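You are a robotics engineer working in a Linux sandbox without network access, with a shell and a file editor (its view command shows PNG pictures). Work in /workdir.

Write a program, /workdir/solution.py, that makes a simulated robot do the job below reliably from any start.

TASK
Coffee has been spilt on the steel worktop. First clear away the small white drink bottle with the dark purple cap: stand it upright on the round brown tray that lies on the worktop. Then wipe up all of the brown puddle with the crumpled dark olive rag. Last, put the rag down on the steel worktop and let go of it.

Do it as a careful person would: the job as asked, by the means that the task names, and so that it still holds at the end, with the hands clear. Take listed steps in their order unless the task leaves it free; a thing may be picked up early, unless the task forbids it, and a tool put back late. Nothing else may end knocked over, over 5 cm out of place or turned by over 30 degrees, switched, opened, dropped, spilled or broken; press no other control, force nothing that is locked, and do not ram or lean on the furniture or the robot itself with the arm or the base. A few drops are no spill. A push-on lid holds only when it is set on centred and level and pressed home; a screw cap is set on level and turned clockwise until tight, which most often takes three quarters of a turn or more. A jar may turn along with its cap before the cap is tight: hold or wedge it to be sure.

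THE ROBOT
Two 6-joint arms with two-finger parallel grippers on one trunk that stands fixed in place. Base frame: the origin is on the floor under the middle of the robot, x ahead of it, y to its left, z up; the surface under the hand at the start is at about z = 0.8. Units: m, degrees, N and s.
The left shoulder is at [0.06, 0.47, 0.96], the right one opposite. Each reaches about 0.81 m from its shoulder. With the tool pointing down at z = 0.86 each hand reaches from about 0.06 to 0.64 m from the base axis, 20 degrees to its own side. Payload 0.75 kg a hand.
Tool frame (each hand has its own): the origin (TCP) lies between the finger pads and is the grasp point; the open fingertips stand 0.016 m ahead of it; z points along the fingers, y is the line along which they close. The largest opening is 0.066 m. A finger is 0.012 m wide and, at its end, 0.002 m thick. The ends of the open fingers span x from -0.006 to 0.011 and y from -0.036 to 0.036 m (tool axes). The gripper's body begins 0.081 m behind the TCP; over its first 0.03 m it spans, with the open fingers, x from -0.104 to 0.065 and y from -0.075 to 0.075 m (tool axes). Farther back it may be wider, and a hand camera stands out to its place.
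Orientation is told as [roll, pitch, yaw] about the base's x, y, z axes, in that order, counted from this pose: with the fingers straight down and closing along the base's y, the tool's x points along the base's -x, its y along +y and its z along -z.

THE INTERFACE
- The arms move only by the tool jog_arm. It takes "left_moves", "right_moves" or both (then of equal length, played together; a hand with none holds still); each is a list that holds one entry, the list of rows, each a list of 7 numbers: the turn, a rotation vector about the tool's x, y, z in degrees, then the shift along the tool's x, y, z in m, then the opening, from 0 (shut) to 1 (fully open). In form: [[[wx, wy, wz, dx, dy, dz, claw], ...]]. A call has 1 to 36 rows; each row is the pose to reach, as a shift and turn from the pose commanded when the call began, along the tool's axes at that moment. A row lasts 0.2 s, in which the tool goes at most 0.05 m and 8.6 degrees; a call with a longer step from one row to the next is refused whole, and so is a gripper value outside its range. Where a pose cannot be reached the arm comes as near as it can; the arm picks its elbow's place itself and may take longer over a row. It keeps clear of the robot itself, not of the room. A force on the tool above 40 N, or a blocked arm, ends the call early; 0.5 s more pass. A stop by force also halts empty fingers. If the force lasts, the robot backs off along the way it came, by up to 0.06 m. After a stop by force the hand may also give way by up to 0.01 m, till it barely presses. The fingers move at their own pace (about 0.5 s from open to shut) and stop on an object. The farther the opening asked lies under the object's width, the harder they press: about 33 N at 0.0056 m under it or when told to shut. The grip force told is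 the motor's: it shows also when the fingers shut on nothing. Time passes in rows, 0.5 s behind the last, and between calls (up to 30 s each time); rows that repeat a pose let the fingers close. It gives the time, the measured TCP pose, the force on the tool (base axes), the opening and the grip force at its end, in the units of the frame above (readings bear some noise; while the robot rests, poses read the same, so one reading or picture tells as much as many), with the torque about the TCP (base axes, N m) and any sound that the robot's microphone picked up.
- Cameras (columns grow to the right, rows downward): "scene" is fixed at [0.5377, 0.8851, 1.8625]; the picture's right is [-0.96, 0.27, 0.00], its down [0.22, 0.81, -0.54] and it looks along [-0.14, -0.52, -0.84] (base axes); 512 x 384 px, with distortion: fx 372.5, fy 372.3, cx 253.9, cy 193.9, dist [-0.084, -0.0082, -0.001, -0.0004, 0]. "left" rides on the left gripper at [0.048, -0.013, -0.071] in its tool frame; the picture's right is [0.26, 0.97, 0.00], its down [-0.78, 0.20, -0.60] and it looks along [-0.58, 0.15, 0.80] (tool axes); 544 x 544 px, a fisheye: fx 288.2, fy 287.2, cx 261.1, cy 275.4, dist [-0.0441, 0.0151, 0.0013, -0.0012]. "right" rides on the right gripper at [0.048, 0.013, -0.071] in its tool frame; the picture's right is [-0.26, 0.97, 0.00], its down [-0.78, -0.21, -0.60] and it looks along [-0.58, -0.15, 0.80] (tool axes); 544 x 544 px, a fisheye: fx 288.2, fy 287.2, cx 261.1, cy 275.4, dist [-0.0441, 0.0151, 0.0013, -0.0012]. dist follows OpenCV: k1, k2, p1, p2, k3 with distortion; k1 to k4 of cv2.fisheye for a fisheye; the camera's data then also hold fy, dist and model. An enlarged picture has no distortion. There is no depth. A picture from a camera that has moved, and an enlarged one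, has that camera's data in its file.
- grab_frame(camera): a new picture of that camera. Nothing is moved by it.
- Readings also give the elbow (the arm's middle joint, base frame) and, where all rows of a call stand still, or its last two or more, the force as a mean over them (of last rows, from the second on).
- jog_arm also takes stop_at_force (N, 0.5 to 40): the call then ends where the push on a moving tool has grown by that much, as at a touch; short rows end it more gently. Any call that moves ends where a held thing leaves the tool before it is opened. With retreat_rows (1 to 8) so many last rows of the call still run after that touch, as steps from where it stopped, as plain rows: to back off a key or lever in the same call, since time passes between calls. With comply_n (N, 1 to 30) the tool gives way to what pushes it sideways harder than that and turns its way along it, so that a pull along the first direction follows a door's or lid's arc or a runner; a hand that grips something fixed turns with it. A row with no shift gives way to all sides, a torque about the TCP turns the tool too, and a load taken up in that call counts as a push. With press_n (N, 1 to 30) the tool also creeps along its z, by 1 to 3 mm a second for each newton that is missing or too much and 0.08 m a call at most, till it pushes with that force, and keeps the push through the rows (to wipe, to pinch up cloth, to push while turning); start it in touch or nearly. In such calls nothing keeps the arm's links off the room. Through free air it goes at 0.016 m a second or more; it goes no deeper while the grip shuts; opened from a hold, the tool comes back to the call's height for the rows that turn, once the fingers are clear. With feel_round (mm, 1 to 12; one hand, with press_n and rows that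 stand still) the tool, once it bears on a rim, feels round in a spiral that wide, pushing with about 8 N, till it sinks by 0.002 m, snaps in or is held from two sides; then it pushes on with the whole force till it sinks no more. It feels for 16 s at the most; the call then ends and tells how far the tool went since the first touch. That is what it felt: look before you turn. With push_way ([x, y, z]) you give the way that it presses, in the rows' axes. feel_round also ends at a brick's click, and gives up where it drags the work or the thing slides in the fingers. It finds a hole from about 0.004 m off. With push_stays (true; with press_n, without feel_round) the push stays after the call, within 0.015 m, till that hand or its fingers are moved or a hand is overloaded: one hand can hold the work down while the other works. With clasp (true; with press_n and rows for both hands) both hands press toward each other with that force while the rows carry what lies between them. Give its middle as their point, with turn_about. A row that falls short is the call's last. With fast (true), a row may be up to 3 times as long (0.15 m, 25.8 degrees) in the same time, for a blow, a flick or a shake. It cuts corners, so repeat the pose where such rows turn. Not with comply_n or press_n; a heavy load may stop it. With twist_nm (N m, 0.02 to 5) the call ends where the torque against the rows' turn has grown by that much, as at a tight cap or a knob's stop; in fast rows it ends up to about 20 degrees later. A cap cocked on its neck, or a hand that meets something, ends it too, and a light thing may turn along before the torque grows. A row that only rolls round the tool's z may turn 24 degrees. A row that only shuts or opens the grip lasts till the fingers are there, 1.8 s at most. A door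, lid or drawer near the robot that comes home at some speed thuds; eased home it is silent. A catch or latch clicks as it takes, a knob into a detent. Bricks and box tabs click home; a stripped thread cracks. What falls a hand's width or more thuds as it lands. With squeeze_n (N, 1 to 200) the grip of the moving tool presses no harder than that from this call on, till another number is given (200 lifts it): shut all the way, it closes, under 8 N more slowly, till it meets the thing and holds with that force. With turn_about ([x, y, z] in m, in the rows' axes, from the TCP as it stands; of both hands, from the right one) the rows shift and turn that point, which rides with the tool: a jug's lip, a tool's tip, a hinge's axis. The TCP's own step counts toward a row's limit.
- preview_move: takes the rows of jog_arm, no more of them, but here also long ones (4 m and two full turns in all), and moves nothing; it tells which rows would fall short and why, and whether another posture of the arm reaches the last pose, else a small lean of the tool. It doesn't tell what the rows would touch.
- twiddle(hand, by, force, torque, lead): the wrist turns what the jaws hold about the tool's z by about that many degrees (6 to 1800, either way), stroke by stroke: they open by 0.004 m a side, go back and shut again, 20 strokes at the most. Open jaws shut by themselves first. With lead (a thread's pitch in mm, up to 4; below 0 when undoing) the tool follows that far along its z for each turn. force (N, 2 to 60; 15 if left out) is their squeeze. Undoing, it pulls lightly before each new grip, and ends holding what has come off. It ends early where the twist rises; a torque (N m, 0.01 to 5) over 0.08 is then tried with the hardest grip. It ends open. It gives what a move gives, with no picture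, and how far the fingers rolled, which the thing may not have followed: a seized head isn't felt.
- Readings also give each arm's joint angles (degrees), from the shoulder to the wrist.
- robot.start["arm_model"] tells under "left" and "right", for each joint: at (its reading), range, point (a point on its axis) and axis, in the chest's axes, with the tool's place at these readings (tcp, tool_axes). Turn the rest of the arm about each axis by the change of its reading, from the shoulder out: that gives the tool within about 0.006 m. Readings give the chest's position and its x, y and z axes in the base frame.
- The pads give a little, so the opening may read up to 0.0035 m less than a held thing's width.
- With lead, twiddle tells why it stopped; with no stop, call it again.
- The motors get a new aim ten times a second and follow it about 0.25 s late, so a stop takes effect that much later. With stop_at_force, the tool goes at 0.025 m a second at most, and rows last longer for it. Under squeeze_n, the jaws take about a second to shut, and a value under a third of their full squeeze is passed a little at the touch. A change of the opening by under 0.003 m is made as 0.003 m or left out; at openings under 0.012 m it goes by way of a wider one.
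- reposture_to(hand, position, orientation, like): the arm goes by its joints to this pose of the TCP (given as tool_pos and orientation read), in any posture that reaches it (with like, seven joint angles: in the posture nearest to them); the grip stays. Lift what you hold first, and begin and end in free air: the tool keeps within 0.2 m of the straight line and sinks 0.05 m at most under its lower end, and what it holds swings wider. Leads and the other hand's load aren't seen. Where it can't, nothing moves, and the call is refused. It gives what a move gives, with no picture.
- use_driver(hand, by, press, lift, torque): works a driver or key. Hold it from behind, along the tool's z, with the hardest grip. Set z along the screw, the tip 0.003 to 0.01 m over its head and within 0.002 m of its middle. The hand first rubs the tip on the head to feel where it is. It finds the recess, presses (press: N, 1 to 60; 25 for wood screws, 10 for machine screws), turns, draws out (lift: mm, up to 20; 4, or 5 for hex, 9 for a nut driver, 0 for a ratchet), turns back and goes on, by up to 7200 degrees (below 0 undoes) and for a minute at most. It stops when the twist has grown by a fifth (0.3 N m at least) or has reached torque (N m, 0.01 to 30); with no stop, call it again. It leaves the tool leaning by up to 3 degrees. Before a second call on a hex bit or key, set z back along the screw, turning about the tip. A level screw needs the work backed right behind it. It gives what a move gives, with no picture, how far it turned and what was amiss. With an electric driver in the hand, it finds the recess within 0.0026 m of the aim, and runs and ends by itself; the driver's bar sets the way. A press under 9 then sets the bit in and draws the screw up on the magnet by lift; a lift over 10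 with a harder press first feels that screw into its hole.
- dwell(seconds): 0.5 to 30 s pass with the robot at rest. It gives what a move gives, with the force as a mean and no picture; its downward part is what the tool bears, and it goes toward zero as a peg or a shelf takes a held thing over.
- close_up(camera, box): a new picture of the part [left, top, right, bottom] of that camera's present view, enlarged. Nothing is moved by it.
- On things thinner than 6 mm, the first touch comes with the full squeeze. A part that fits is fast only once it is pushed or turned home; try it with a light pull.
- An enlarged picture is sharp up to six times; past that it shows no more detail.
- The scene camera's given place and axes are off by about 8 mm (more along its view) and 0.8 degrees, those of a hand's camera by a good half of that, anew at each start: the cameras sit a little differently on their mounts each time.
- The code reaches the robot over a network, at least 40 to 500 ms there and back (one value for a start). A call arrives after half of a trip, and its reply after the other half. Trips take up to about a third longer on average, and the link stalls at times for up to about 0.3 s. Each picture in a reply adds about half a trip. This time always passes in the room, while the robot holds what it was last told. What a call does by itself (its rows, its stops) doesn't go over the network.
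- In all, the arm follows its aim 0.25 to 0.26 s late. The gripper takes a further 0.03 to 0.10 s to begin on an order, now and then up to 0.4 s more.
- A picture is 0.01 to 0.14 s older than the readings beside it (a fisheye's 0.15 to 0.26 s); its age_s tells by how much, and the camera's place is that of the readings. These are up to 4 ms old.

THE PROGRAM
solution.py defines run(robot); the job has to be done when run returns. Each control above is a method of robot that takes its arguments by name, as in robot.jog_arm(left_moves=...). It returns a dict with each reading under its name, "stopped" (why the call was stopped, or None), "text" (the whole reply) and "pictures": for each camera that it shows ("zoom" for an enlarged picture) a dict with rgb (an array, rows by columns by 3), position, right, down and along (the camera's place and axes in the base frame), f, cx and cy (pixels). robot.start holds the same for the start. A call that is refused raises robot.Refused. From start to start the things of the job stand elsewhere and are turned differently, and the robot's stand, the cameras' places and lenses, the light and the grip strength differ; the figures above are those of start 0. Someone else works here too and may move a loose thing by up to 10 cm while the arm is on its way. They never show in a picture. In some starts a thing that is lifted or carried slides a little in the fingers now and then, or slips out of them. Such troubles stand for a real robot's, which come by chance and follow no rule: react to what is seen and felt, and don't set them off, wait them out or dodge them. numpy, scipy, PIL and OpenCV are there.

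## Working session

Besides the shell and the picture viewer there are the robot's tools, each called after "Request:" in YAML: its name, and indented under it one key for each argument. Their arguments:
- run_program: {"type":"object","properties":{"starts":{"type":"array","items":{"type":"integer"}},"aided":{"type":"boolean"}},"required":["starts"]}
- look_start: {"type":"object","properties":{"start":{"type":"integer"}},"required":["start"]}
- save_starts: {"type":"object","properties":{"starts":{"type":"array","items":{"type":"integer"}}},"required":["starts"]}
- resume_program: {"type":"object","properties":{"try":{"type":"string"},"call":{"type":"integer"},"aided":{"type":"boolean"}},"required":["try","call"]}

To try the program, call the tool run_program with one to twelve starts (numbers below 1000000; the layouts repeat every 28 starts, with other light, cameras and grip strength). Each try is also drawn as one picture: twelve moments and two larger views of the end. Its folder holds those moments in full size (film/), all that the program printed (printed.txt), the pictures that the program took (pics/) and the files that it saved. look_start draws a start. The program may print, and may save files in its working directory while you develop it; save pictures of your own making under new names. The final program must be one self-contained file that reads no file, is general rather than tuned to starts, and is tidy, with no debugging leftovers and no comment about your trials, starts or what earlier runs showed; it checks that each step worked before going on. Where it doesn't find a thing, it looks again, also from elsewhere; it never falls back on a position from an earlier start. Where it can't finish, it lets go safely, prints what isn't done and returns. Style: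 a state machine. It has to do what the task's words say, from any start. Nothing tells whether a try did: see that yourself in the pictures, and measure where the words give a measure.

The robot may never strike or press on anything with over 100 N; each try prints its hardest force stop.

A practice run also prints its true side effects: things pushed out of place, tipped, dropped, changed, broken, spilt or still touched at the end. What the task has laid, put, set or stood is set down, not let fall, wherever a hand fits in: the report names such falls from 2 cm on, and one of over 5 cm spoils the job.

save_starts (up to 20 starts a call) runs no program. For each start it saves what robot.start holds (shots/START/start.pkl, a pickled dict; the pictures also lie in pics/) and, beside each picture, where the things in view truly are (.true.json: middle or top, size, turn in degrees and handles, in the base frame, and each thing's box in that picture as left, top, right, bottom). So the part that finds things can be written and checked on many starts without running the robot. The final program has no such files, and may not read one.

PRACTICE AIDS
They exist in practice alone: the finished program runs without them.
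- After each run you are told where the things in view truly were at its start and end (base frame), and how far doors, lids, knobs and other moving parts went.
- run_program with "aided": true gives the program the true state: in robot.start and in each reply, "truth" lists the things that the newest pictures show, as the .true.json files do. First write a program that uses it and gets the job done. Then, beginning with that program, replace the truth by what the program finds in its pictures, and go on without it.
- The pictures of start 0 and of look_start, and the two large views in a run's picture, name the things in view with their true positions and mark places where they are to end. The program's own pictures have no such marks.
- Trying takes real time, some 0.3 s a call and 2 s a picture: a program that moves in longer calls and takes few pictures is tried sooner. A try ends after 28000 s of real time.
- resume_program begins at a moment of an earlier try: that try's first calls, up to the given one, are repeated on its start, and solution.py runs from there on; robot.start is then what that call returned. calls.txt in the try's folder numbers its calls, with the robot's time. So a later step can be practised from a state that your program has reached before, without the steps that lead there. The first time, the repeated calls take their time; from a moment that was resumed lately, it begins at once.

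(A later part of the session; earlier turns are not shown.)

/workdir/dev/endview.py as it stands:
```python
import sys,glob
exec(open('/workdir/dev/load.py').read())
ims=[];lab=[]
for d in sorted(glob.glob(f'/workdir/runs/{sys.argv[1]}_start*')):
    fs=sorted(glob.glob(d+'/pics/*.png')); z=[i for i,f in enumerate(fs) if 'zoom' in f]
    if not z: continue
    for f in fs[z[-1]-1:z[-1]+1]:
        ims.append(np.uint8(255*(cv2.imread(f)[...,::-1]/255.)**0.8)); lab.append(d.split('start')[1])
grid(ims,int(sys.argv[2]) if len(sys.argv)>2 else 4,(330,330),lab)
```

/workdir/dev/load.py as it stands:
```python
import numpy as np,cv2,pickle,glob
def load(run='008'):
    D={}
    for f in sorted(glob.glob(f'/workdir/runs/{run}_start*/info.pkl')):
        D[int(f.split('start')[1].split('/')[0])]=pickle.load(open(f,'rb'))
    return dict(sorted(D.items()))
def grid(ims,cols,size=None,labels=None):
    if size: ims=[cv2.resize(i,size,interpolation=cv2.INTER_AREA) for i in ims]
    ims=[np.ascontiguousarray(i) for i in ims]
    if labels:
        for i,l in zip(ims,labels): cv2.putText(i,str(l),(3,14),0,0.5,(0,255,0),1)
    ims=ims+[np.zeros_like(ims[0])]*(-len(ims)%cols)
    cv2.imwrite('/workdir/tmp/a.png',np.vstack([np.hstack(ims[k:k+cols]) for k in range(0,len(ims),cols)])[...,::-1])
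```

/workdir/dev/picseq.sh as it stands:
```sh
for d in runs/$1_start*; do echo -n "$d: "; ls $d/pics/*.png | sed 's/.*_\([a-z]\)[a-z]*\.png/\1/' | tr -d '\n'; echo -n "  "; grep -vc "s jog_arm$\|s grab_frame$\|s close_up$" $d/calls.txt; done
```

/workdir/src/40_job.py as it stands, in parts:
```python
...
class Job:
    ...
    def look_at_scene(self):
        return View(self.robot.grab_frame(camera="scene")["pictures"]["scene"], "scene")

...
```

Request:
run_program:
  starts: [120,121,122,123,124,125,126,127,128,129,130,131]

```text
start 120: the program ran to its end; ended at 169 s after 82 calls; force stops 0; side effects: none; picture: runs/043_start120/film.png
truly, at the start (base frame, m): yoghurt drink bottle middle [0.447, -0.059, 0.893], turned -178.0 degrees; serving tray middle [0.53, 0.18, 0.812], turned -90.0 degrees; wiping rag middle [0.578, -0.125, 0.814], its own corners [[0.513, -0.073, 0.802], [0.602, -0.043, 0.802], [0.583, -0.036, 0.804], [0.509, -0.235, 0.811]], 31% lying open; steel worktop top [0.55, 0.2, 0.8], turned -90.0 degrees; bottle cap middle [0.447, -0.059, 0.98], turned -178.0 degrees; saucer middle [0.571, 0.439, 0.81], turned -90.0 degrees
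truly, at the end (base frame, m): yoghurt drink bottle middle [0.535, 0.206, 0.898], turned -152.0 degrees; serving tray middle [0.53, 0.18, 0.812], turned -90.0 degrees; wiping rag middle [0.576, -0.143, 0.818], its own corners [[0.528, -0.122, 0.802], [0.548, -0.095, 0.802], [0.561, -0.065, 0.802], [0.536, -0.177, 0.802]], 23% lying open; steel worktop top [0.55, 0.2, 0.8], turned -90.0 degrees; scale power key middle [0.49, -0.413, 0.823], slid to -0.0 (shut 0.0, open 0.002); scale tare key middle [0.509, -0.547, 0.823], slid to -0.0 (shut 0.0, open 0.002); coffee cup middle [0.361, 0.713, 0.834], turned -178.0 degrees; bottle cap middle [0.535, 0.206, 0.985], turned -152.0 degrees; bar scale middle [0.556, -0.472, 0.815], turned -82.0 degrees; bottle cap middle [0.678, -0.49, 1.106], turned 20.0 degrees; coffee cup middle [0.558, 0.578, 0.834], turned -117.0 degrees; saucer middle [0.571, 0.439, 0.81], turned -90.0 degrees; blood orange syrup bottle middle [0.678, -0.49, 0.957], turned 20.0 degrees
truly, parts that move: scale power key slides from 0 (shut) to 2 (open) mm: -0 at the start, -0 to -0 on the way, -0 at the end; scale tare key slides from 0 (shut) to 2 (open) mm: -0 at the start, -0 to -0 on the way, -0 at the end
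Done: the bottle stands on the tray, the puddle is wiped up, the rag is put down.

start 121: the program ran to its end; ended at 161 s after 80 calls; force stops 0; side effects: none; picture: runs/043_start121/film.png
truly, at the start (base frame, m): yoghurt drink bottle middle [0.407, -0.045, 0.893], turned 5.0 degrees; serving tray middle [0.48, 0.18, 0.812], turned -90.0 degrees; wiping rag middle [0.528, -0.125, 0.814], its own corners [[0.463, -0.073, 0.802], [0.552, -0.043, 0.802], [0.533, -0.035, 0.804], [0.459, -0.235, 0.811]], 31% lying open; steel worktop top [0.5, 0.2, 0.8], turned -90.0 degrees; bottle cap middle [0.407, -0.045, 0.98], turned 5.0 degrees; saucer middle [0.52, 0.439, 0.81], turned -90.0 degrees; scale power key middle [0.44, -0.412, 0.823], slid to -0.0 (shut 0.0, open 0.002); mint sprig middle [0.673, -0.233, 0.837], turned -90.0 degrees; bottle cap middle [0.686, -0.303, 0.949], turned -110.0 degrees; ribbed glass middle [0.673, -0.233, 0.836], turned -90.0 degrees; bar spoon middle [0.736, -0.175, 0.959], turned 132.0 degrees; steel muddler middle [0.719, -0.204, 0.883], turned -90.0 degrees; squeeze bottle middle [0.686, -0.303, 0.869], turned -110.0 degrees; bar spoon middle [0.772, -0.106, 0.958], turned -8.0 degrees; long muddler middle [0.772, -0.179, 0.977], turned -90.0 degrees; bar scale middle [0.506, -0.472, 0.815], turned -82.0 degrees
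truly, at the end (base frame, m): yoghurt drink bottle middle [0.472, 0.174, 0.898], turned 26.0 degrees; serving tray middle [0.48, 0.18, 0.812], turned -90.0 degrees; wiping rag middle [0.52, -0.132, 0.814], its own corners [[0.48, -0.08, 0.802], [0.563, -0.062, 0.802], [0.538, -0.049, 0.802], [0.453, -0.138, 0.802]], 27% lying open; steel worktop top [0.5, 0.2, 0.8], turned -90.0 degrees; scale power key middle [0.44, -0.412, 0.823], slid to -0.0 (shut 0.0, open 0.002); scale tare key middle [0.459, -0.547, 0.823], slid to -0.0 (shut 0.0, open 0.002); bottle cap middle [0.628, -0.49, 1.106], turned 20.0 degrees; coffee cup middle [0.311, 0.713, 0.834], turned -178.0 degrees; bar scale middle [0.506, -0.472, 0.815], turned -82.0 degrees; coffee cup middle [0.508, 0.578, 0.834], turned -117.0 degrees; bottle cap middle [0.472, 0.174, 0.985], turned 26.0 degrees; saucer middle [0.52, 0.439, 0.81], turned -90.0 degrees; blood orange syrup bottle middle [0.628, -0.49, 0.957], turned 20.0 degrees; bottle cap middle [0.664, -0.396, 1.034], turned -98.0 degrees; bottle cap middle [0.648, -0.668, 1.034], turned -145.0 degrees; coconut milk bottle middle [0.664, -0.396, 0.919], turned -98.0 degrees
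truly, parts that move: scale power key slides from 0 (shut) to 2 (open) mm: -0 at the start, -0 to -0 on the way, -0 at the end; scale tare key slides from 0 (shut) to 2 (open) mm: -0 at the start, -0 to -0 on the way, -0 at the end
Done: the bottle stands on the tray, the puddle is wiped up, the rag is put down.

start 122: the program ran to its end; ended at 160 s after 78 calls; force stops 0; side effects: none; picture: runs/043_start122/film.png
truly, at the start (base frame, m): yoghurt drink bottle middle [0.414, -0.082, 0.893], turned 84.0 degrees; serving tray middle [0.459, 0.157, 0.812], turned -90.0 degrees; wiping rag middle [0.528, -0.125, 0.814], its own corners [[0.463, -0.073, 0.802], [0.552, -0.043, 0.802], [0.533, -0.035, 0.804], [0.459, -0.235, 0.811]], 31% lying open; steel worktop top [0.5, 0.2, 0.8], turned -90.0 degrees; bottle cap middle [0.414, -0.082, 0.98], turned 84.0 degrees; saucer middle [0.52, 0.439, 0.81], turned -90.0 degrees; scale power key middle [0.44, -0.412, 0.823], slid to -0.0 (shut 0.0, open 0.002)
truly, at the end (base frame, m): yoghurt drink bottle middle [0.452, 0.138, 0.898], turned 101.0 degrees; serving tray middle [0.459, 0.157, 0.812], turned -90.0 degrees; wiping rag middle [0.534, -0.135, 0.815], its own corners [[0.481, -0.129, 0.802], [0.539, -0.052, 0.802], [0.519, -0.054, 0.806], [0.494, -0.166, 0.802]], 25% lying open; steel worktop top [0.5, 0.2, 0.8], turned -90.0 degrees; scale power key middle [0.44, -0.412, 0.823], slid to -0.0 (shut 0.0, open 0.002); scale tare key middle [0.459, -0.547, 0.823], slid to -0.0 (shut 0.0, open 0.002); bottle cap middle [0.628, -0.49, 1.106], turned 20.0 degrees; bar scale middle [0.506, -0.472, 0.815], turned -82.0 degrees; coffee cup middle [0.311, 0.713, 0.834], turned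 -178.0 degrees; coffee cup middle [0.508, 0.578, 0.834], turned -117.0 degrees; saucer middle [0.52, 0.439, 0.81], turned -90.0 degrees; blood orange syrup bottle middle [0.628, -0.49, 0.957], turned 20.0 degrees; bottle cap middle [0.452, 0.138, 0.985], turned 101.0 degrees; bottle cap middle [0.664, -0.396, 1.034], turned -98.0 degrees; bottle cap middle [0.648, -0.668, 1.034], turned -145.0 degrees; coconut milk bottle middle [0.664, -0.396, 0.919], turned -98.0 degrees
truly, parts that move: scale power key slides from 0 (shut) to 2 (open) mm: -0 at the start, -0 to -0 on the way, -0 at the end; scale tare key slides from 0 (shut) to 2 (open) mm: -0 at the start, -0 to -0 on the way, -0 at the end
Done: the bottle stands on the tray, the puddle is wiped up, the rag is put down.

start 123: the program ran to its end; ended at 158 s after 76 calls; force stops 0; side effects: none; picture: runs/043_start123/film.png
truly, at the start (base frame, m): yoghurt drink bottle middle [0.41, -0.009, 0.893], turned -103.0 degrees; serving tray middle [0.48, 0.23, 0.812], turned -90.0 degrees; wiping rag middle [0.528, -0.075, 0.814], its own corners [[0.463, -0.023, 0.802], [0.552, 0.007, 0.802], [0.533, 0.015, 0.804], [0.459, -0.185, 0.811]], 31% lying open; steel worktop top [0.5, 0.25, 0.8], turned -90.0 degrees; bottle cap middle [0.41, -0.009, 0.98], turned -103.0 degrees; saucer middle [0.52, 0.489, 0.81], turned -90.0 degrees; scale power key middle [0.44, -0.362, 0.823], slid to -0.0 (shut 0.0, open 0.002)
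truly, at the end (base frame, m): yoghurt drink bottle middle [0.484, 0.244, 0.898], turned -77.0 degrees; serving tray middle [0.48, 0.23, 0.812], turned -90.0 degrees; wiping rag middle [0.544, -0.095, 0.819], its own corners [[0.49, -0.085, 0.802], [0.518, -0.04, 0.802], [0.568, -0.047, 0.807], [0.517, -0.134, 0.802]], 21% lying open; steel worktop top [0.5, 0.25, 0.8], turned -90.0 degrees; bottle cap middle [0.484, 0.244, 0.985], turned -77.0 degrees; scale tare key middle [0.459, -0.497, 0.823], slid to -0.0 (shut 0.0, open 0.002); scale power key middle [0.44, -0.362, 0.823], slid to -0.0 (shut 0.0, open 0.002); bottle cap middle [0.628, -0.44, 1.106], turned 20.0 degrees; bar scale middle [0.506, -0.422, 0.815], turned -82.0 degrees; saucer middle [0.52, 0.489, 0.81], turned -90.0 degrees; blood orange syrup bottle middle [0.628, -0.44, 0.957], turned 20.0 degrees; coffee cup middle [0.508, 0.628, 0.834], turned -117.0 degrees; coffee cup middle [0.311, 0.763, 0.834], turned -178.0 degrees; bottle cap middle [0.648, -0.618, 1.034], turned -145.0 degrees; bottle cap middle [0.664, -0.346, 1.034], turned -98.0 degrees; bottle cap middle [0.72, -0.462, 1.081], turned -140.0 degrees
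truly, parts that move: scale power key slides from 0 (shut) to 2 (open) mm: -0 at the start, -0 to -0 on the way, -0 at the end; scale tare key slides from 0 (shut) to 2 (open) mm: -0 at the start, -0 to -0 on the way, -0 at the end
Done: the bottle stands on the tray, the puddle is wiped up, the rag is put down.

start 124: the program ran to its end; ended at 175 s after 80 calls; force stops 0; side effects: none; picture: runs/043_start124/film.png
truly, at the start (base frame, m): yoghurt drink bottle middle [0.415, -0.061, 0.893], turned 83.0 degrees; serving tray middle [0.48, 0.23, 0.812], turned -90.0 degrees; wiping rag middle [0.528, -0.075, 0.814], its own corners [[0.463, -0.023, 0.802], [0.552, 0.007, 0.802], [0.533, 0.015, 0.804], [0.459, -0.185, 0.811]], 31% lying open; steel worktop top [0.5, 0.25, 0.8], turned -90.0 degrees; bottle cap middle [0.415, -0.061, 0.98], turned 84.0 degrees; scale power key middle [0.44, -0.362, 0.823], slid to -0.0 (shut 0.0, open 0.002); bottle cap middle [0.686, -0.253, 0.949], turned -110.0 degrees; mint sprig middle [0.673, -0.183, 0.837], turned -90.0 degrees; ribbed glass middle [0.673, -0.183, 0.836], turned -90.0 degrees; bottle cap middle [0.664, -0.346, 1.034], turned -98.0 degrees; bar scale middle [0.506, -0.422, 0.815], turned -82.0 degrees; squeeze bottle middle [0.686, -0.253, 0.869], turned -110.0 degrees; bar spoon middle [0.736, -0.125, 0.959], turned 132.0 degrees; steel muddler middle [0.719, -0.154, 0.883], turned -90.0 degrees; coconut milk bottle middle [0.664, -0.346, 0.919], turned -98.0 degrees; long muddler middle [0.772, -0.129, 0.977], turned -90.0 degrees
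truly, at the end (base frame, m): yoghurt drink bottle middle [0.494, 0.221, 0.898], turned 110.0 degrees; serving tray middle [0.48, 0.23, 0.812], turned -90.0 degrees; wiping rag middle [0.518, -0.076, 0.815], its own corners [[0.492, -0.035, 0.802], [0.533, 0.001, 0.802], [0.509, 0.002, 0.802], [0.462, -0.097, 0.802]], 26% lying open; steel worktop top [0.5, 0.25, 0.8], turned -90.0 degrees; scale tare key middle [0.459, -0.497, 0.823], slid to -0.0 (shut 0.0, open 0.002); scale power key middle [0.44, -0.362, 0.823], slid to -0.0 (shut 0.0, open 0.002); bottle cap middle [0.628, -0.44, 1.106], turned 20.0 degrees; bottle cap middle [0.494, 0.221, 0.985], turned 110.0 degrees; bar scale middle [0.506, -0.422, 0.815], turned -82.0 degrees; saucer middle [0.52, 0.489, 0.81], turned -90.0 degrees; blood orange syrup bottle middle [0.628, -0.44, 0.957], turned 20.0 degrees; coffee cup middle [0.508, 0.628, 0.834], turned -117.0 degrees; coffee cup middle [0.311, 0.763, 0.834], turned -178.0 degrees; bottle cap middle [0.648, -0.618, 1.034], turned -145.0 degrees; bottle cap middle [0.664, -0.346, 1.034], turned -98.0 degrees; bottle cap middle [0.72, -0.462, 1.081], turned -140.0 degrees
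truly, parts that move: scale power key slides from 0 (shut) to 2 (open) mm: -0 at the start, -0 to -0 on the way, -0 at the end; scale tare key slides from 0 (shut) to 2 (open) mm: -0 at the start, -0 to -0 on the way, -0 at the end
Done: the bottle stands on the tray, the puddle is wiped up, the rag is put down.

start 125: the program ran to its end; ended at 184 s after 102 calls; force stops 0; side effects: none; picture: runs/043_start125/film.png
truly, at the start (base frame, m): yoghurt drink bottle middle [0.455, -0.012, 0.893], turned 85.0 degrees; serving tray middle [0.53, 0.23, 0.812], turned -90.0 degrees; wiping rag middle [0.578, -0.075, 0.814], its own corners [[0.513, -0.023, 0.802], [0.602, 0.007, 0.802], [0.583, 0.015, 0.804], [0.509, -0.185, 0.811]], 31% lying open; steel worktop top [0.55, 0.25, 0.8], turned -90.0 degrees; bottle cap middle [0.455, -0.012, 0.98], turned 85.0 degrees; scale power key middle [0.49, -0.362, 0.823], slid to -0.0 (shut 0.0, open 0.002)
truly, at the end (base frame, m): yoghurt drink bottle middle [0.539, 0.228, 0.898], turned 113.0 degrees; serving tray middle [0.53, 0.23, 0.812], turned -90.0 degrees; wiping rag middle [0.565, -0.098, 0.816], its own corners [[0.534, -0.08, 0.802], [0.542, -0.016, 0.802], [0.552, -0.011, 0.803], [0.526, -0.114, 0.802]], 24% lying open; steel worktop top [0.55, 0.25, 0.8], turned -90.0 degrees; scale tare key middle [0.509, -0.497, 0.823], slid to -0.0 (shut 0.0, open 0.002); scale power key middle [0.49, -0.362, 0.823], slid to -0.0 (shut 0.0, open 0.002); bottle cap middle [0.539, 0.228, 0.985], turned 113.0 degrees; bar scale middle [0.556, -0.422, 0.815], turned -82.0 degrees; coffee cup middle [0.361, 0.763, 0.834], turned -178.0 degrees; bottle cap middle [0.678, -0.44, 1.106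], turned 20.0 degrees; saucer middle [0.57, 0.489, 0.81], turned -90.0 degrees; coffee cup middle [0.558, 0.628, 0.834], turned -117.0 degrees; blood orange syrup bottle middle [0.678, -0.44, 0.957], turned 20.0 degrees
truly, parts that move: scale power key slides from 0 (shut) to 2 (open) mm: -0 at the start, -0 to -0 on the way, -0 at the end; scale tare key slides from 0 (shut) to 2 (open) mm: -0 at the start, -0 to -0 on the way, -0 at the end
Done: the bottle stands on the tray, the puddle is wiped up, the rag is put down.

start 126: the program ran to its end; ended at 166 s after 80 calls; force stops 0; side effects: none; picture: runs/043_start126/film.png
truly, at the start (base frame, m): yoghurt drink bottle middle [0.409, -0.004, 0.893], turned 71.0 degrees; serving tray middle [0.48, 0.23, 0.812], turned -90.0 degrees; wiping rag middle [0.528, -0.075, 0.814], its own corners [[0.463, -0.023, 0.802], [0.552, 0.007, 0.802], [0.533, 0.014, 0.804], [0.459, -0.185, 0.811]], 31% lying open; steel worktop top [0.5, 0.25, 0.8], turned -90.0 degrees; bottle cap middle [0.409, -0.004, 0.98], turned 71.0 degrees; saucer middle [0.521, 0.489, 0.81], turned -90.0 degrees; scale power key middle [0.44, -0.363, 0.823], slid to -0.0 (shut 0.0, open 0.002)
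truly, at the end (base frame, m): yoghurt drink bottle middle [0.479, 0.239, 0.898], turned 96.0 degrees; serving tray middle [0.48, 0.23, 0.812], turned -90.0 degrees; wiping rag middle [0.53, -0.088, 0.814], its own corners [[0.474, -0.072, 0.802], [0.532, -0.001, 0.802], [0.513, -0.002, 0.803], [0.486, -0.132, 0.802]], 26% lying open; steel worktop top [0.5, 0.25, 0.8], turned -90.0 degrees; bottle cap middle [0.479, 0.239, 0.985], turned 96.0 degrees; scale tare key middle [0.459, -0.497, 0.823], slid to -0.0 (shut 0.0, open 0.002); scale power key middle [0.44, -0.363, 0.823], slid to -0.0 (shut 0.0, open 0.002); bottle cap middle [0.628, -0.44, 1.106], turned 20.0 degrees; bar scale middle [0.506, -0.422, 0.815], turned -82.0 degrees; saucer middle [0.521, 0.489, 0.81], turned -90.0 degrees; blood orange syrup bottle middle [0.628, -0.44, 0.957], turned 20.0 degrees; coffee cup middle [0.508, 0.628, 0.834], turned -117.0 degrees; coffee cup middle [0.311, 0.763, 0.834], turned -178.0 degrees; bottle cap middle [0.648, -0.618, 1.034], turned -145.0 degrees; bottle cap middle [0.664, -0.346, 1.034], turned -98.0 degrees; bottle cap middle [0.72, -0.462, 1.081], turned -140.0 degrees
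truly, parts that move: scale power key slides from 0 (shut) to 2 (open) mm: -0 at the start, -0 to -0 on the way, -0 at the end; scale tare key slides from 0 (shut) to 2 (open) mm: -0 at the start, -0 to -0 on the way, -0 at the end
Done: the bottle stands on the tray, the puddle is wiped up, the rag is put down.

start 127: the program ran to its end; ended at 191 s after 105 calls; force stops 0; side effects: none; picture: runs/043_start127/film.png
truly, at the start (base frame, m): yoghurt drink bottle middle [0.414, -0.124, 0.893], turned 92.0 degrees; serving tray middle [0.48, 0.13, 0.812], turned -90.0 degrees; wiping rag middle [0.528, -0.175, 0.814], its own corners [[0.463, -0.123, 0.802], [0.552, -0.093, 0.802], [0.533, -0.085, 0.804], [0.459, -0.285, 0.811]], 31% lying open; steel worktop top [0.5, 0.15, 0.8], turned -90.0 degrees; bottle cap middle [0.414, -0.124, 0.98], turned 92.0 degrees; scale power key middle [0.44, -0.462, 0.823], slid to -0.0 (shut 0.0, open 0.002); mint sprig middle [0.673, -0.283, 0.837], turned -90.0 degrees; ribbed glass middle [0.673, -0.283, 0.836], turned -90.0 degrees; bottle cap middle [0.686, -0.353, 0.949], turned -110.0 degrees; bar spoon middle [0.736, -0.225, 0.959], turned 132.0 degrees; steel muddler middle [0.719, -0.254, 0.883], turned -90.0 degrees; squeeze bottle middle [0.686, -0.353, 0.869], turned -110.0 degrees; bottle cap middle [0.664, -0.446, 1.034], turned -98.0 degrees
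truly, at the end (base frame, m): yoghurt drink bottle middle [0.493, 0.09, 0.898], turned 107.0 degrees; serving tray middle [0.48, 0.13, 0.812], turned -90.0 degrees; wiping rag middle [0.534, -0.186, 0.816], its own corners [[0.493, -0.165, 0.802], [0.516, -0.111, 0.802], [0.516, -0.112, 0.806], [0.489, -0.219, 0.802]], 24% lying open; steel worktop top [0.5, 0.15, 0.8], turned -90.0 degrees; scale power key middle [0.44, -0.462, 0.823], slid to -0.0 (shut 0.0, open 0.002); coffee cup middle [0.311, 0.663, 0.834], turned -178.0 degrees; scale tare key middle [0.459, -0.597, 0.823], slid to -0.0 (shut 0.0, open 0.002); bottle cap middle [0.628, -0.54, 1.106], turned 20.0 degrees; coffee cup middle [0.508, 0.528, 0.834], turned -117.0 degrees; bar scale middle [0.506, -0.522, 0.815], turned -82.0 degrees; bottle cap middle [0.664, -0.446, 1.034], turned -98.0 degrees; saucer middle [0.52, 0.389, 0.81], turned -90.0 degrees; blood orange syrup bottle middle [0.628, -0.54, 0.957], turned 20.0 degrees; coffee cup middle [0.495, 0.698, 0.834], turned -156.0 degrees; coconut milk bottle middle [0.664, -0.446, 0.919], turned -98.0 degrees
truly, parts that move: scale power key slides from 0 (shut) to 2 (open) mm: -0 at the start, -0 to -0 on the way, -0 at the end; scale tare key slides from 0 (shut) to 2 (open) mm: -0 at the start, -0 to -0 on the way, -0 at the end
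Done: the bottle stands on the tray, the puddle is wiped up, the rag is put down.

start 128: the program ran to its end; ended at 165 s after 79 calls; force stops 0; side effects: none; picture: runs/043_start128/film.png
truly, at the start (base frame, m): yoghurt drink bottle middle [0.453, -0.073, 0.893], turned -178.0 degrees; serving tray middle [0.565, 0.159, 0.812], turned -2.0 degrees; wiping rag middle [0.578, -0.125, 0.814], its own corners [[0.513, -0.073, 0.802], [0.602, -0.043, 0.802], [0.583, -0.036, 0.804], [0.509, -0.235, 0.811]], 31% lying open; steel worktop top [0.55, 0.2, 0.8], turned -90.0 degrees; bottle cap middle [0.453, -0.073, 0.98], turned -178.0 degrees; scale tare key middle [0.509, -0.547, 0.823], slid to -0.0 (shut 0.0, open 0.002); tumbler middle [0.5, -0.92, 0.846], turned -90.0 degrees; bottle cap middle [0.698, -0.668, 1.034], turned -145.0 degrees; lemon juice bottle middle [0.698, -0.668, 0.919], turned -145.0 degrees; bar scale middle [0.556, -0.472, 0.815], turned -82.0 degrees; scale power key middle [0.49, -0.413, 0.823], slid to -0.0 (shut 0.0, open 0.002); bottle cap middle [0.678, -0.49, 1.106], turned 20.0 degrees; blood orange syrup bottle middle [0.678, -0.49, 0.957], turned 20.0 degrees; saucer middle [0.571, 0.439, 0.81], turned -90.0 degrees
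truly, at the end (base frame, m): yoghurt drink bottle middle [0.564, 0.18, 0.898], turned -154.0 degrees; serving tray middle [0.565, 0.159, 0.812], turned -2.0 degrees; wiping rag middle [0.572, -0.127, 0.816], its own corners [[0.558, -0.084, 0.802], [0.592, -0.05, 0.802], [0.573, -0.043, 0.802], [0.51, -0.148, 0.802]], 23% lying open; steel worktop top [0.55, 0.2, 0.8], turned -90.0 degrees; scale power key middle [0.49, -0.413, 0.823], slid to -0.0 (shut 0.0, open 0.002); scale tare key middle [0.509, -0.547, 0.823], slid to -0.0 (shut 0.0, open 0.002); coffee cup middle [0.361, 0.713, 0.834], turned -178.0 degrees; bar scale middle [0.556, -0.472, 0.815], turned -82.0 degrees; bottle cap middle [0.678, -0.49, 1.106], turned 20.0 degrees; coffee cup middle [0.558, 0.578, 0.834], turned -117.0 degrees; saucer middle [0.571, 0.439, 0.81], turned -90.0 degrees; bottle cap middle [0.564, 0.18, 0.985], turned -154.0 degrees; blood orange syrup bottle middle [0.678, -0.49, 0.957], turned 20.0 degrees
truly, parts that move: scale tare key slides from 0 (shut) to 2 (open) mm: -0 at the start, -0 to -0 on the way, -0 at the end; scale power key slides from 0 (shut) to 2 (open) mm: -0 at the start, -0 to -0 on the way, -0 at the end
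Done: the bottle stands on the tray, the puddle is wiped up, the rag is put down.

start 129: the program ran to its end; ended at 230 s after 129 calls; force stops 0; side effects: none; picture: runs/043_start129/film.png
truly, at the start (base frame, m): yoghurt drink bottle middle [0.457, -0.051, 0.893], turned 3.0 degrees; serving tray middle [0.53, 0.18, 0.812], turned -90.0 degrees; wiping rag middle [0.578, -0.125, 0.814], its own corners [[0.513, -0.073, 0.802], [0.602, -0.043, 0.802], [0.583, -0.036, 0.804], [0.509, -0.235, 0.811]], 31% lying open; steel worktop top [0.55, 0.2, 0.8], turned -90.0 degrees; bottle cap middle [0.457, -0.051, 0.98], turned 3.0 degrees; scale power key middle [0.49, -0.413, 0.823], slid to -0.0 (shut 0.0, open 0.002); mint sprig middle [0.723, -0.233, 0.837], turned -90.0 degrees; bottle cap middle [0.736, -0.303, 0.949], turned -110.0 degrees; ribbed glass middle [0.723, -0.233, 0.836], turned -90.0 degrees
truly, at the end (base frame, m): yoghurt drink bottle middle [0.5, 0.166, 0.898], turned 39.0 degrees; serving tray middle [0.53, 0.18, 0.812], turned -90.0 degrees; wiping rag middle [0.577, -0.13, 0.815], its own corners [[0.563, -0.096, 0.802], [0.602, -0.052, 0.802], [0.579, -0.046, 0.802], [0.509, -0.142, 0.802]], 25% lying open; steel worktop top [0.55, 0.2, 0.8], turned -90.0 degrees; scale power key middle [0.49, -0.413, 0.823], slid to -0.0 (shut 0.0, open 0.002); scale tare key middle [0.509, -0.547, 0.823], slid to -0.0 (shut 0.0, open 0.002); coffee cup middle [0.361, 0.713, 0.834], turned -178.0 degrees; bottle cap middle [0.5, 0.166, 0.985], turned 39.0 degrees; bar scale middle [0.556, -0.472, 0.815], turned -82.0 degrees; bottle cap middle [0.678, -0.49, 1.106], turned 20.0 degrees; coffee cup middle [0.558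, 0.578, 0.834], turned -117.0 degrees; saucer middle [0.571, 0.439, 0.81], turned -90.0 degrees; blood orange syrup bottle middle [0.678, -0.49, 0.957], turned 20.0 degrees
truly, parts that move: scale power key slides from 0 (shut) to 2 (open) mm: -0 at the start, -0 to -0 on the way, -0 at the end; scale tare key slides from 0 (shut) to 2 (open) mm: -0 at the start, -0 to -0 on the way, -0 at the end
Done: the bottle stands on the tray, the puddle is wiped up, the rag is put down.

start 130: the program ran to its end; ended at 220 s after 120 calls; force stops 0; side effects: none; picture: runs/043_start130/film.png
truly, at the start (base frame, m): yoghurt drink bottle middle [0.453, -0.013, 0.893], turned -9.0 degrees; serving tray middle [0.53, 0.23, 0.812], turned -90.0 degrees; wiping rag middle [0.578, -0.075, 0.814], its own corners [[0.513, -0.023, 0.802], [0.602, 0.007, 0.802], [0.583, 0.015, 0.804], [0.509, -0.185, 0.811]], 31% lying open; steel worktop top [0.55, 0.25, 0.8], turned -90.0 degrees; bottle cap middle [0.453, -0.013, 0.98], turned -9.0 degrees; scale power key middle [0.49, -0.362, 0.823], slid to -0.0 (shut 0.0, open 0.002)
truly, at the end (base frame, m): yoghurt drink bottle middle [0.542, 0.235, 0.898], turned 7.0 degrees; serving tray middle [0.53, 0.23, 0.812], turned -90.0 degrees; wiping rag middle [0.586, -0.108, 0.814], its own corners [[0.559, -0.077, 0.802], [0.613, -0.026, 0.802], [0.596, -0.021, 0.802], [0.524, -0.154, 0.802]], 26% lying open; steel worktop top [0.55, 0.25, 0.8], turned -90.0 degrees; scale tare key middle [0.509, -0.497, 0.823], slid to -0.0 (shut 0.0, open 0.002); scale power key middle [0.49, -0.362, 0.823], slid to -0.0 (shut 0.0, open 0.002); bottle cap middle [0.542, 0.235, 0.985], turned 7.0 degrees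; bottle cap middle [0.678, -0.44, 1.106], turned 20.0 degrees; bar scale middle [0.556, -0.422, 0.815], turned -82.0 degrees; coffee cup middle [0.361, 0.763, 0.834], turned -178.0 degrees; saucer middle [0.57, 0.489, 0.81], turned -90.0 degrees; coffee cup middle [0.558, 0.628, 0.834], turned -117.0 degrees; blood orange syrup bottle middle [0.678, -0.44, 0.957], turned 20.0 degrees
truly, parts that move: scale power key slides from 0 (shut) to 2 (open) mm: -0 at the start, -0 to -0 on the way, -0 at the end; scale tare key slides from 0 (shut) to 2 (open) mm: -0 at the start, -0 to -0 on the way, -0 at the end
Done: the bottle stands on the tray, the puddle is wiped up, the rag is put down.

start 131: the program ran to its end; ended at 169 s after 84 calls; force stops 0; side effects: none; picture: runs/043_start131/film.png
truly, at the start (base frame, m): yoghurt drink bottle middle [0.402, -0.01, 0.893], turned 76.0 degrees; serving tray middle [0.48, 0.23, 0.812], turned -90.0 degrees; wiping rag middle [0.528, -0.075, 0.814], its own corners [[0.463, -0.023, 0.802], [0.552, 0.007, 0.802], [0.533, 0.015, 0.804], [0.459, -0.185, 0.811]], 31% lying open; steel worktop top [0.5, 0.25, 0.8], turned -90.0 degrees; bottle cap middle [0.402, -0.01, 0.98], turned 76.0 degrees; scale power key middle [0.44, -0.362, 0.823], slid to -0.0 (shut 0.0, open 0.002); bottle cap middle [0.686, -0.253, 0.949], turned -110.0 degrees; mint sprig middle [0.673, -0.183, 0.837], turned -90.0 degrees; ribbed glass middle [0.673, -0.183, 0.836], turned -90.0 degrees; bottle cap middle [0.664, -0.346, 1.034], turned -98.0 degrees; bar spoon middle [0.736, -0.125, 0.959], turned 132.0 degrees; bar scale middle [0.506, -0.422, 0.815], turned -82.0 degrees; squeeze bottle middle [0.686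, -0.253, 0.869], turned -110.0 degrees; steel muddler middle [0.719, -0.154, 0.883], turned -90.0 degrees; coconut milk bottle middle [0.664, -0.346, 0.919], turned -98.0 degrees; long muddler middle [0.772, -0.129, 0.977], turned -90.0 degrees
truly, at the end (base frame, m): yoghurt drink bottle middle [0.464, 0.202, 0.898], turned 99.0 degrees; serving tray middle [0.48, 0.23, 0.812], turned -90.0 degrees; wiping rag middle [0.516, -0.087, 0.816], its own corners [[0.482, -0.05, 0.802], [0.536, -0.005, 0.802], [0.505, -0.004, 0.802], [0.461, -0.111, 0.802]], 27% lying open; steel worktop top [0.5, 0.25, 0.8], turned -90.0 degrees; scale tare key middle [0.459, -0.497, 0.823], slid to -0.0 (shut 0.0, open 0.002); scale power key middle [0.44, -0.362, 0.823], slid to -0.0 (shut 0.0, open 0.002); bottle cap middle [0.464, 0.202, 0.985], turned 99.0 degrees; bottle cap middle [0.628, -0.44, 1.106], turned 20.0 degrees; bar scale middle [0.506, -0.422, 0.815], turned -82.0 degrees; saucer middle [0.52, 0.489, 0.81], turned -90.0 degrees; blood orange syrup bottle middle [0.628, -0.44, 0.957], turned 20.0 degrees; coffee cup middle [0.508, 0.628, 0.834], turned -117.0 degrees; coffee cup middle [0.311, 0.763, 0.834], turned -178.0 degrees; bottle cap middle [0.648, -0.618, 1.034], turned -145.0 degrees; bottle cap middle [0.664, -0.346, 1.034], turned -98.0 degrees; bottle cap middle [0.72, -0.462, 1.081], turned -140.0 degrees
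truly, parts that move: scale power key slides from 0 (shut) to 2 (open) mm: -0 at the start, -0 to -0 on the way, -0 at the end; scale tare key slides from 0 (shut) to 2 (open) mm: -0 at the start, -0 to -0 on the way, -0 at the end
Done: the bottle stands on the tray, the puddle is wiped up, the rag is put down.
```

```bash
cd /workdir && bash dev/picseq.sh 043 && python3 dev/endview.py 043 6
```

```text
runs/043_start120: lrslslllslsrrrrrsrzr  0
runs/043_start121: lrslsllllslsrrrrrsrzr  0
runs/043_start122: lrslslllslsrrrrsrzr  0
runs/043_start123: lrslslllslsrrrrsrzr  0
runs/043_start124: lrslslllslsrrrrrrsrzr  0
runs/043_start125: lrslslllllslllslsrrrrrrsrzr  0
runs/043_start126: lrslslllslsrrrrrrsrzr  0
runs/043_start127: lrslslllllsllllslsrrrrrrsrzr  0
runs/043_start128: lrslslllslsrrrrrsrzr  0
runs/043_start129: lrslsllllsllllslllslsrrrrrsrzr  0
runs/043_start130: lrslsllllsllllsllllslsrrrrrrsrzrr  0
runs/043_start131: lrslsllllslsrrrrrrsrzr  0
```

View /workdir/tmp/a.png

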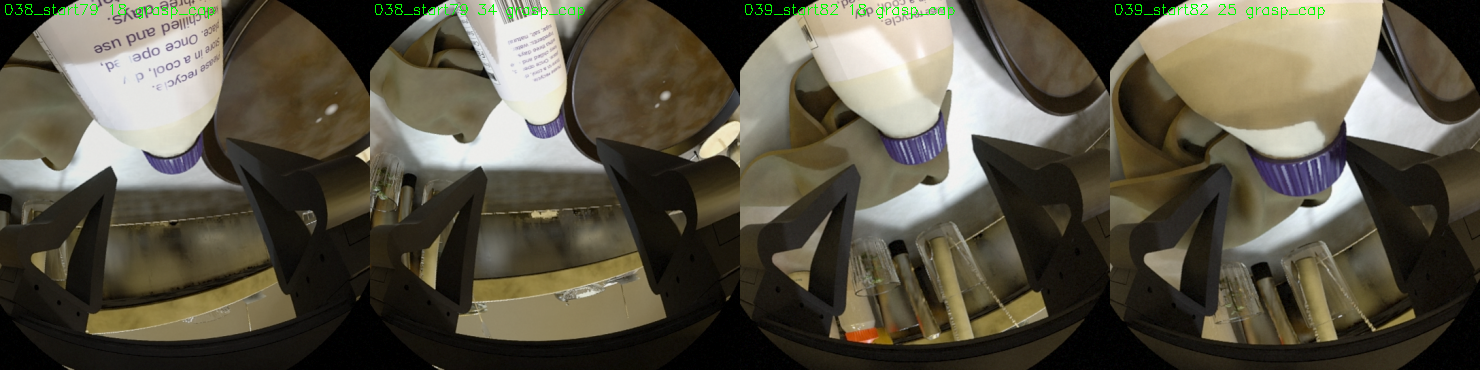

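```bash
cd /workdir && python3 dev/endview.py 043 6; cat dev/pics.py; for s in 125 127 129 130; do echo "== $s"; head -c 1800 runs/043_start$s/calls.txt | tr '\n' ';' | sed 's/jog_arm/j/g; s/grab_frame/G/g'; echo; done
```

```text
import sys,glob
exec(open('/workdir/dev/load.py').read())
ims=[];lab=[]
for a in sys.argv[2:]:
    d,ns=a.split(':')
    for n in ns.split(','):
        f=glob.glob(f'/workdir/runs/{d}/pics/{int(n):03d}_*.png')[0]; im=cv2.imread(f)[...,::-1]
        s=370/max(im.shape[:2]); im=cv2.resize(im,None,fx=s,fy=s,interpolation=cv2.INTER_AREA)
        o=np.zeros((370,370,3),np.uint8); o[:im.shape[0],:im.shape[1]]=(255*(im/255.)**0.7); ims.append(o); lab.append(d[4:]+' '+f.split('/')[-1][:-4])
grid(ims,int(sys.argv[1]),None,lab)
== 125
1 1.2 s j;2 4.8 s j;3 5.8 s j;4 9.0 s j;5 9.1 s G;6 9.3 s G;7 11.6 s j;8 11.7 s G;9 13.8 s j;10 13.9 s G;11 15.6 s j;12 15.7 s G;13 16.8 s j;14 17.8 s j;15 18.8 s j;16 19.9 s j;17 20.9 s j;18 21.9 s j;19 22.0 s G;20 24.1 s j;21 25.0 s j;22 26.6 s j;23 28.1 s j;24 30.3 s j;25 31.1 s j;26 32.7 s j;27 34.9 s j;28 35.0 s G;29 35.2 s G;30 37.6 s j;31 37.7 s G;32 39.8 s j;33 39.9 s G;34 41.6 s j;35 41.7 s G;36 44.1 s j;37 44.9 s j;38 46.5 s j;39 47.7 s j;40 49.1 s j;41 51.3 s j;42 53.5 s j;43 55.7 s j;44 57.1 s j;45 57.2 s G;46 60.7 s j;47 64.1 s j;48 67.5 s j;49 69.9 s j;50 70.7 s j;51 72.3 s j;52 72.4 s G;53 73.9 s j;54 77.1 s j;55 77.2 s G;56 80.7 s j;57 80.8 s G;58 82.3 s j;59 82.4 s G;60 84.3 s j;61 84.4 s G;62 86.2 s j;63 86.3 s G;64 88.0 s j;65 89.0 s j;66 89.1 s G;67 91.6 s j;68 91.7 s G;69 95.2 s j;70 98.6 s j;71 102.0 s j;72 105.0 s j;73 105.8 s j;74 108.4 s j;75 110.0 s j;76 110.1 s G;77 112.0 s j;78 114.5 s j;79 117.8 s j;80 121.2 s j;81 127.8 s j;82 134.4 s j;83 140.8 s j;84 147.2 s j;85 153.7 s j;86 155.5 s j;87 157.1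 s j;88 158.3 s j;89 160.7 s j;90 164.1 s j;91 167.5 s j;92 169.9 s j;93 170.7 s j;94 172.3 s j;95 173.7 s j;96 176.1 s jog_ar
== 127
1 1.4 s j;2 4.8 s j;3 6.0 s j;4 9.2 s j;5 9.3 s G;6 9.5 s G;7 12.0 s j;8 12.1 s G;9 14.6 s j;10 14.7 s G;11 16.6 s j;12 17.6 s j;13 17.7 s G;14 18.9 s j;15 20.1 s j;16 21.1 s j;17 22.1 s j;18 22.2 s G;19 24.5 s j;20 25.3 s j;21 27.6 s j;22 29.8 s j;23 30.6 s j;24 32.2 s j;25 33.4 s j;26 36.0 s j;27 36.1 s G;28 36.3 s G;29 38.8 s j;30 38.9 s G;31 41.4 s j;32 41.5 s G;33 43.2 s j;34 44.2 s j;35 44.3 s G;36 45.5 s j;37 46.7 s j;38 47.9 s j;39 48.0 s G;40 50.1 s j;41 50.9 s j;42 52.5 s j;43 53.7 s j;44 54.9 s j;45 57.1 s j;46 59.3 s j;47 61.5 s j;48 61.6 s G;49 65.1 s j;50 68.5 s j;51 71.9 s j;52 75.3 s j;53 78.2 s j;54 79.0 s j;55 79.8 s j;56 79.9 s G;57 82.0 s j;58 86.2 s j;59 86.3 s G;60 89.8 s j;61 89.9 s G;62 91.4 s j;63 91.5 s G;64 93.7 s j;65 93.8 s G;66 95.1 s j;67 95.2 s G;68 96.7 s j;69 97.7 s j;70 97.8 s G;71 100.1 s j;72 100.2 s G;73 103.7 s j;74 107.1 s j;75 110.5 s j;76 113.5 s j;77 114.3 s j;78 116.9 s j;79 118.3 s j;80 118.4 s G;81 120.1 s j;82 122.5 s j;83 126.0 s j;84 129.4 s j;85 136.0 s j;86 142.6 s j;87 149.2 s j;88 155.6 s j;89 162.0 s j;90 163.8 s j;91 165.4 s j;92 168.0 s j;93 171.4 s j;94 174.8 s j;95 177.0 s j;96 177.8 s jog
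== 129
1 1.4 s j;2 4.9 s j;3 6.2 s j;4 9.4 s j;5 9.6 s G;6 10.0 s G;7 12.4 s j;8 12.6 s G;9 15.1 s j;10 16.2 s j;11 17.3 s j;12 18.3 s j;13 19.4 s j;14 20.5 s j;15 20.7 s G;16 22.7 s j;17 24.0 s j;18 24.1 s G;19 26.6 s j;20 27.5 s j;21 29.1 s j;22 30.6 s j;23 31.9 s j;24 34.1 s j;25 37.2 s j;26 38.1 s j;27 39.8 s j;28 42.1 s j;29 42.2 s G;30 42.7 s G;31 45.3 s j;32 45.5 s G;33 47.9 s j;34 49.0 s j;35 49.2 s G;36 51.1 s j;37 52.2 s j;38 52.3 s G;39 54.9 s j;40 55.8 s j;41 57.5 s j;42 58.8 s j;43 60.1 s j;44 61.3 s j;45 62.6 s j;46 65.2 s j;47 67.5 s j;48 68.4 s j;49 70.0 s j;50 72.1 s j;51 72.3 s G;52 72.7 s G;53 75.1 s j;54 75.3 s G;55 77.5 s j;56 78.5 s j;57 79.6 s j;58 80.7 s j;59 81.7 s j;60 82.8 s j;61 83.0 s G;62 84.9 s j;63 86.2 s j;64 87.3 s j;65 87.5 s G;66 89.8 s j;67 90.6 s j;68 92.3 s j;69 93.6 s j;70 94.8 s j;71 95.9 s j;72 97.2 s j;73 99.5 s j;74 101.7 s j;75 101.9 s G;76 105.5 s j;77 109.0 s j;78 112.5 s j;79 115.4 s j;80 116.2 s j;81 117.9 s j;82 118.2 s G;83 120.0 s j;84 123.3 s j;85 123.5 s G;86 127.1 s j;87 127.2 s G;88 129.3 s j;89 129.4 s G;90 130.9 s j;91 131.1 s G;92 132.7 s j;93 133.8 s j;94 134.0 s G;95 136.6 s j;96 136.8 s grab_
== 130
1 1.4 s j;2 5.5 s j;3 8.8 s j;4 8.9 s G;5 9.2 s G;6 11.6 s j;7 11.8 s G;8 14.0 s j;9 14.1 s G;10 15.9 s j;11 16.1 s G;12 18.3 s j;13 19.2 s j;14 20.9 s j;15 22.9 s j;16 25.2 s j;17 26.0 s j;18 27.7 s j;19 29.0 s j;20 31.2 s j;21 31.4 s G;22 31.7 s G;23 34.1 s j;24 34.3 s G;25 36.7 s j;26 36.9 s G;27 38.7 s j;28 38.9 s G;29 41.1 s j;30 42.0 s j;31 44.1 s j;32 45.4 s j;33 46.7 s j;34 48.1 s j;35 50.6 s j;36 52.9 s j;37 53.8 s j;38 55.4 s j;39 57.7 s j;40 57.9 s G;41 58.1 s G;42 60.8 s j;43 60.9 s G;44 63.1 s j;45 63.3 s G;46 65.1 s j;47 65.3 s G;48 66.5 s j;49 66.7 s G;50 69.1 s j;51 70.0 s j;52 71.7 s j;53 73.1 s j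;54 74.4 s j;55 75.7 s j;56 77.9 s j;57 80.2 s j;58 82.5 s j;59 82.6 s G;60 86.2 s j;61 89.7 s j;62 93.2 s j;63 95.2 s j;64 96.1 s j;65 97.8 s j;66 97.9 s G;67 99.5 s j;68 102.8 s j;69 103.0 s G;70 106.6 s j;71 106.8 s G;72 108.2 s j;73 108.3 s G;74 110.3 s j;75 110.5 s G;76 112.2 s j;77 112.3 s G;78 114.2 s j;79 115.2 s j;80 115.4 s G;81 118.0 s j;82 118.1 s G;83 121.8 s j;84 125.2 s j;85 128.7 s j;86 131.8 s j;87 132.6 s j;88 135.3 s j;89 136.9 s j;90 137.1 s G;91 138.9 s j;92 141.4 s j;93 144.8 s j;94 148.3 s j;95 152.0 s jog_ar
```

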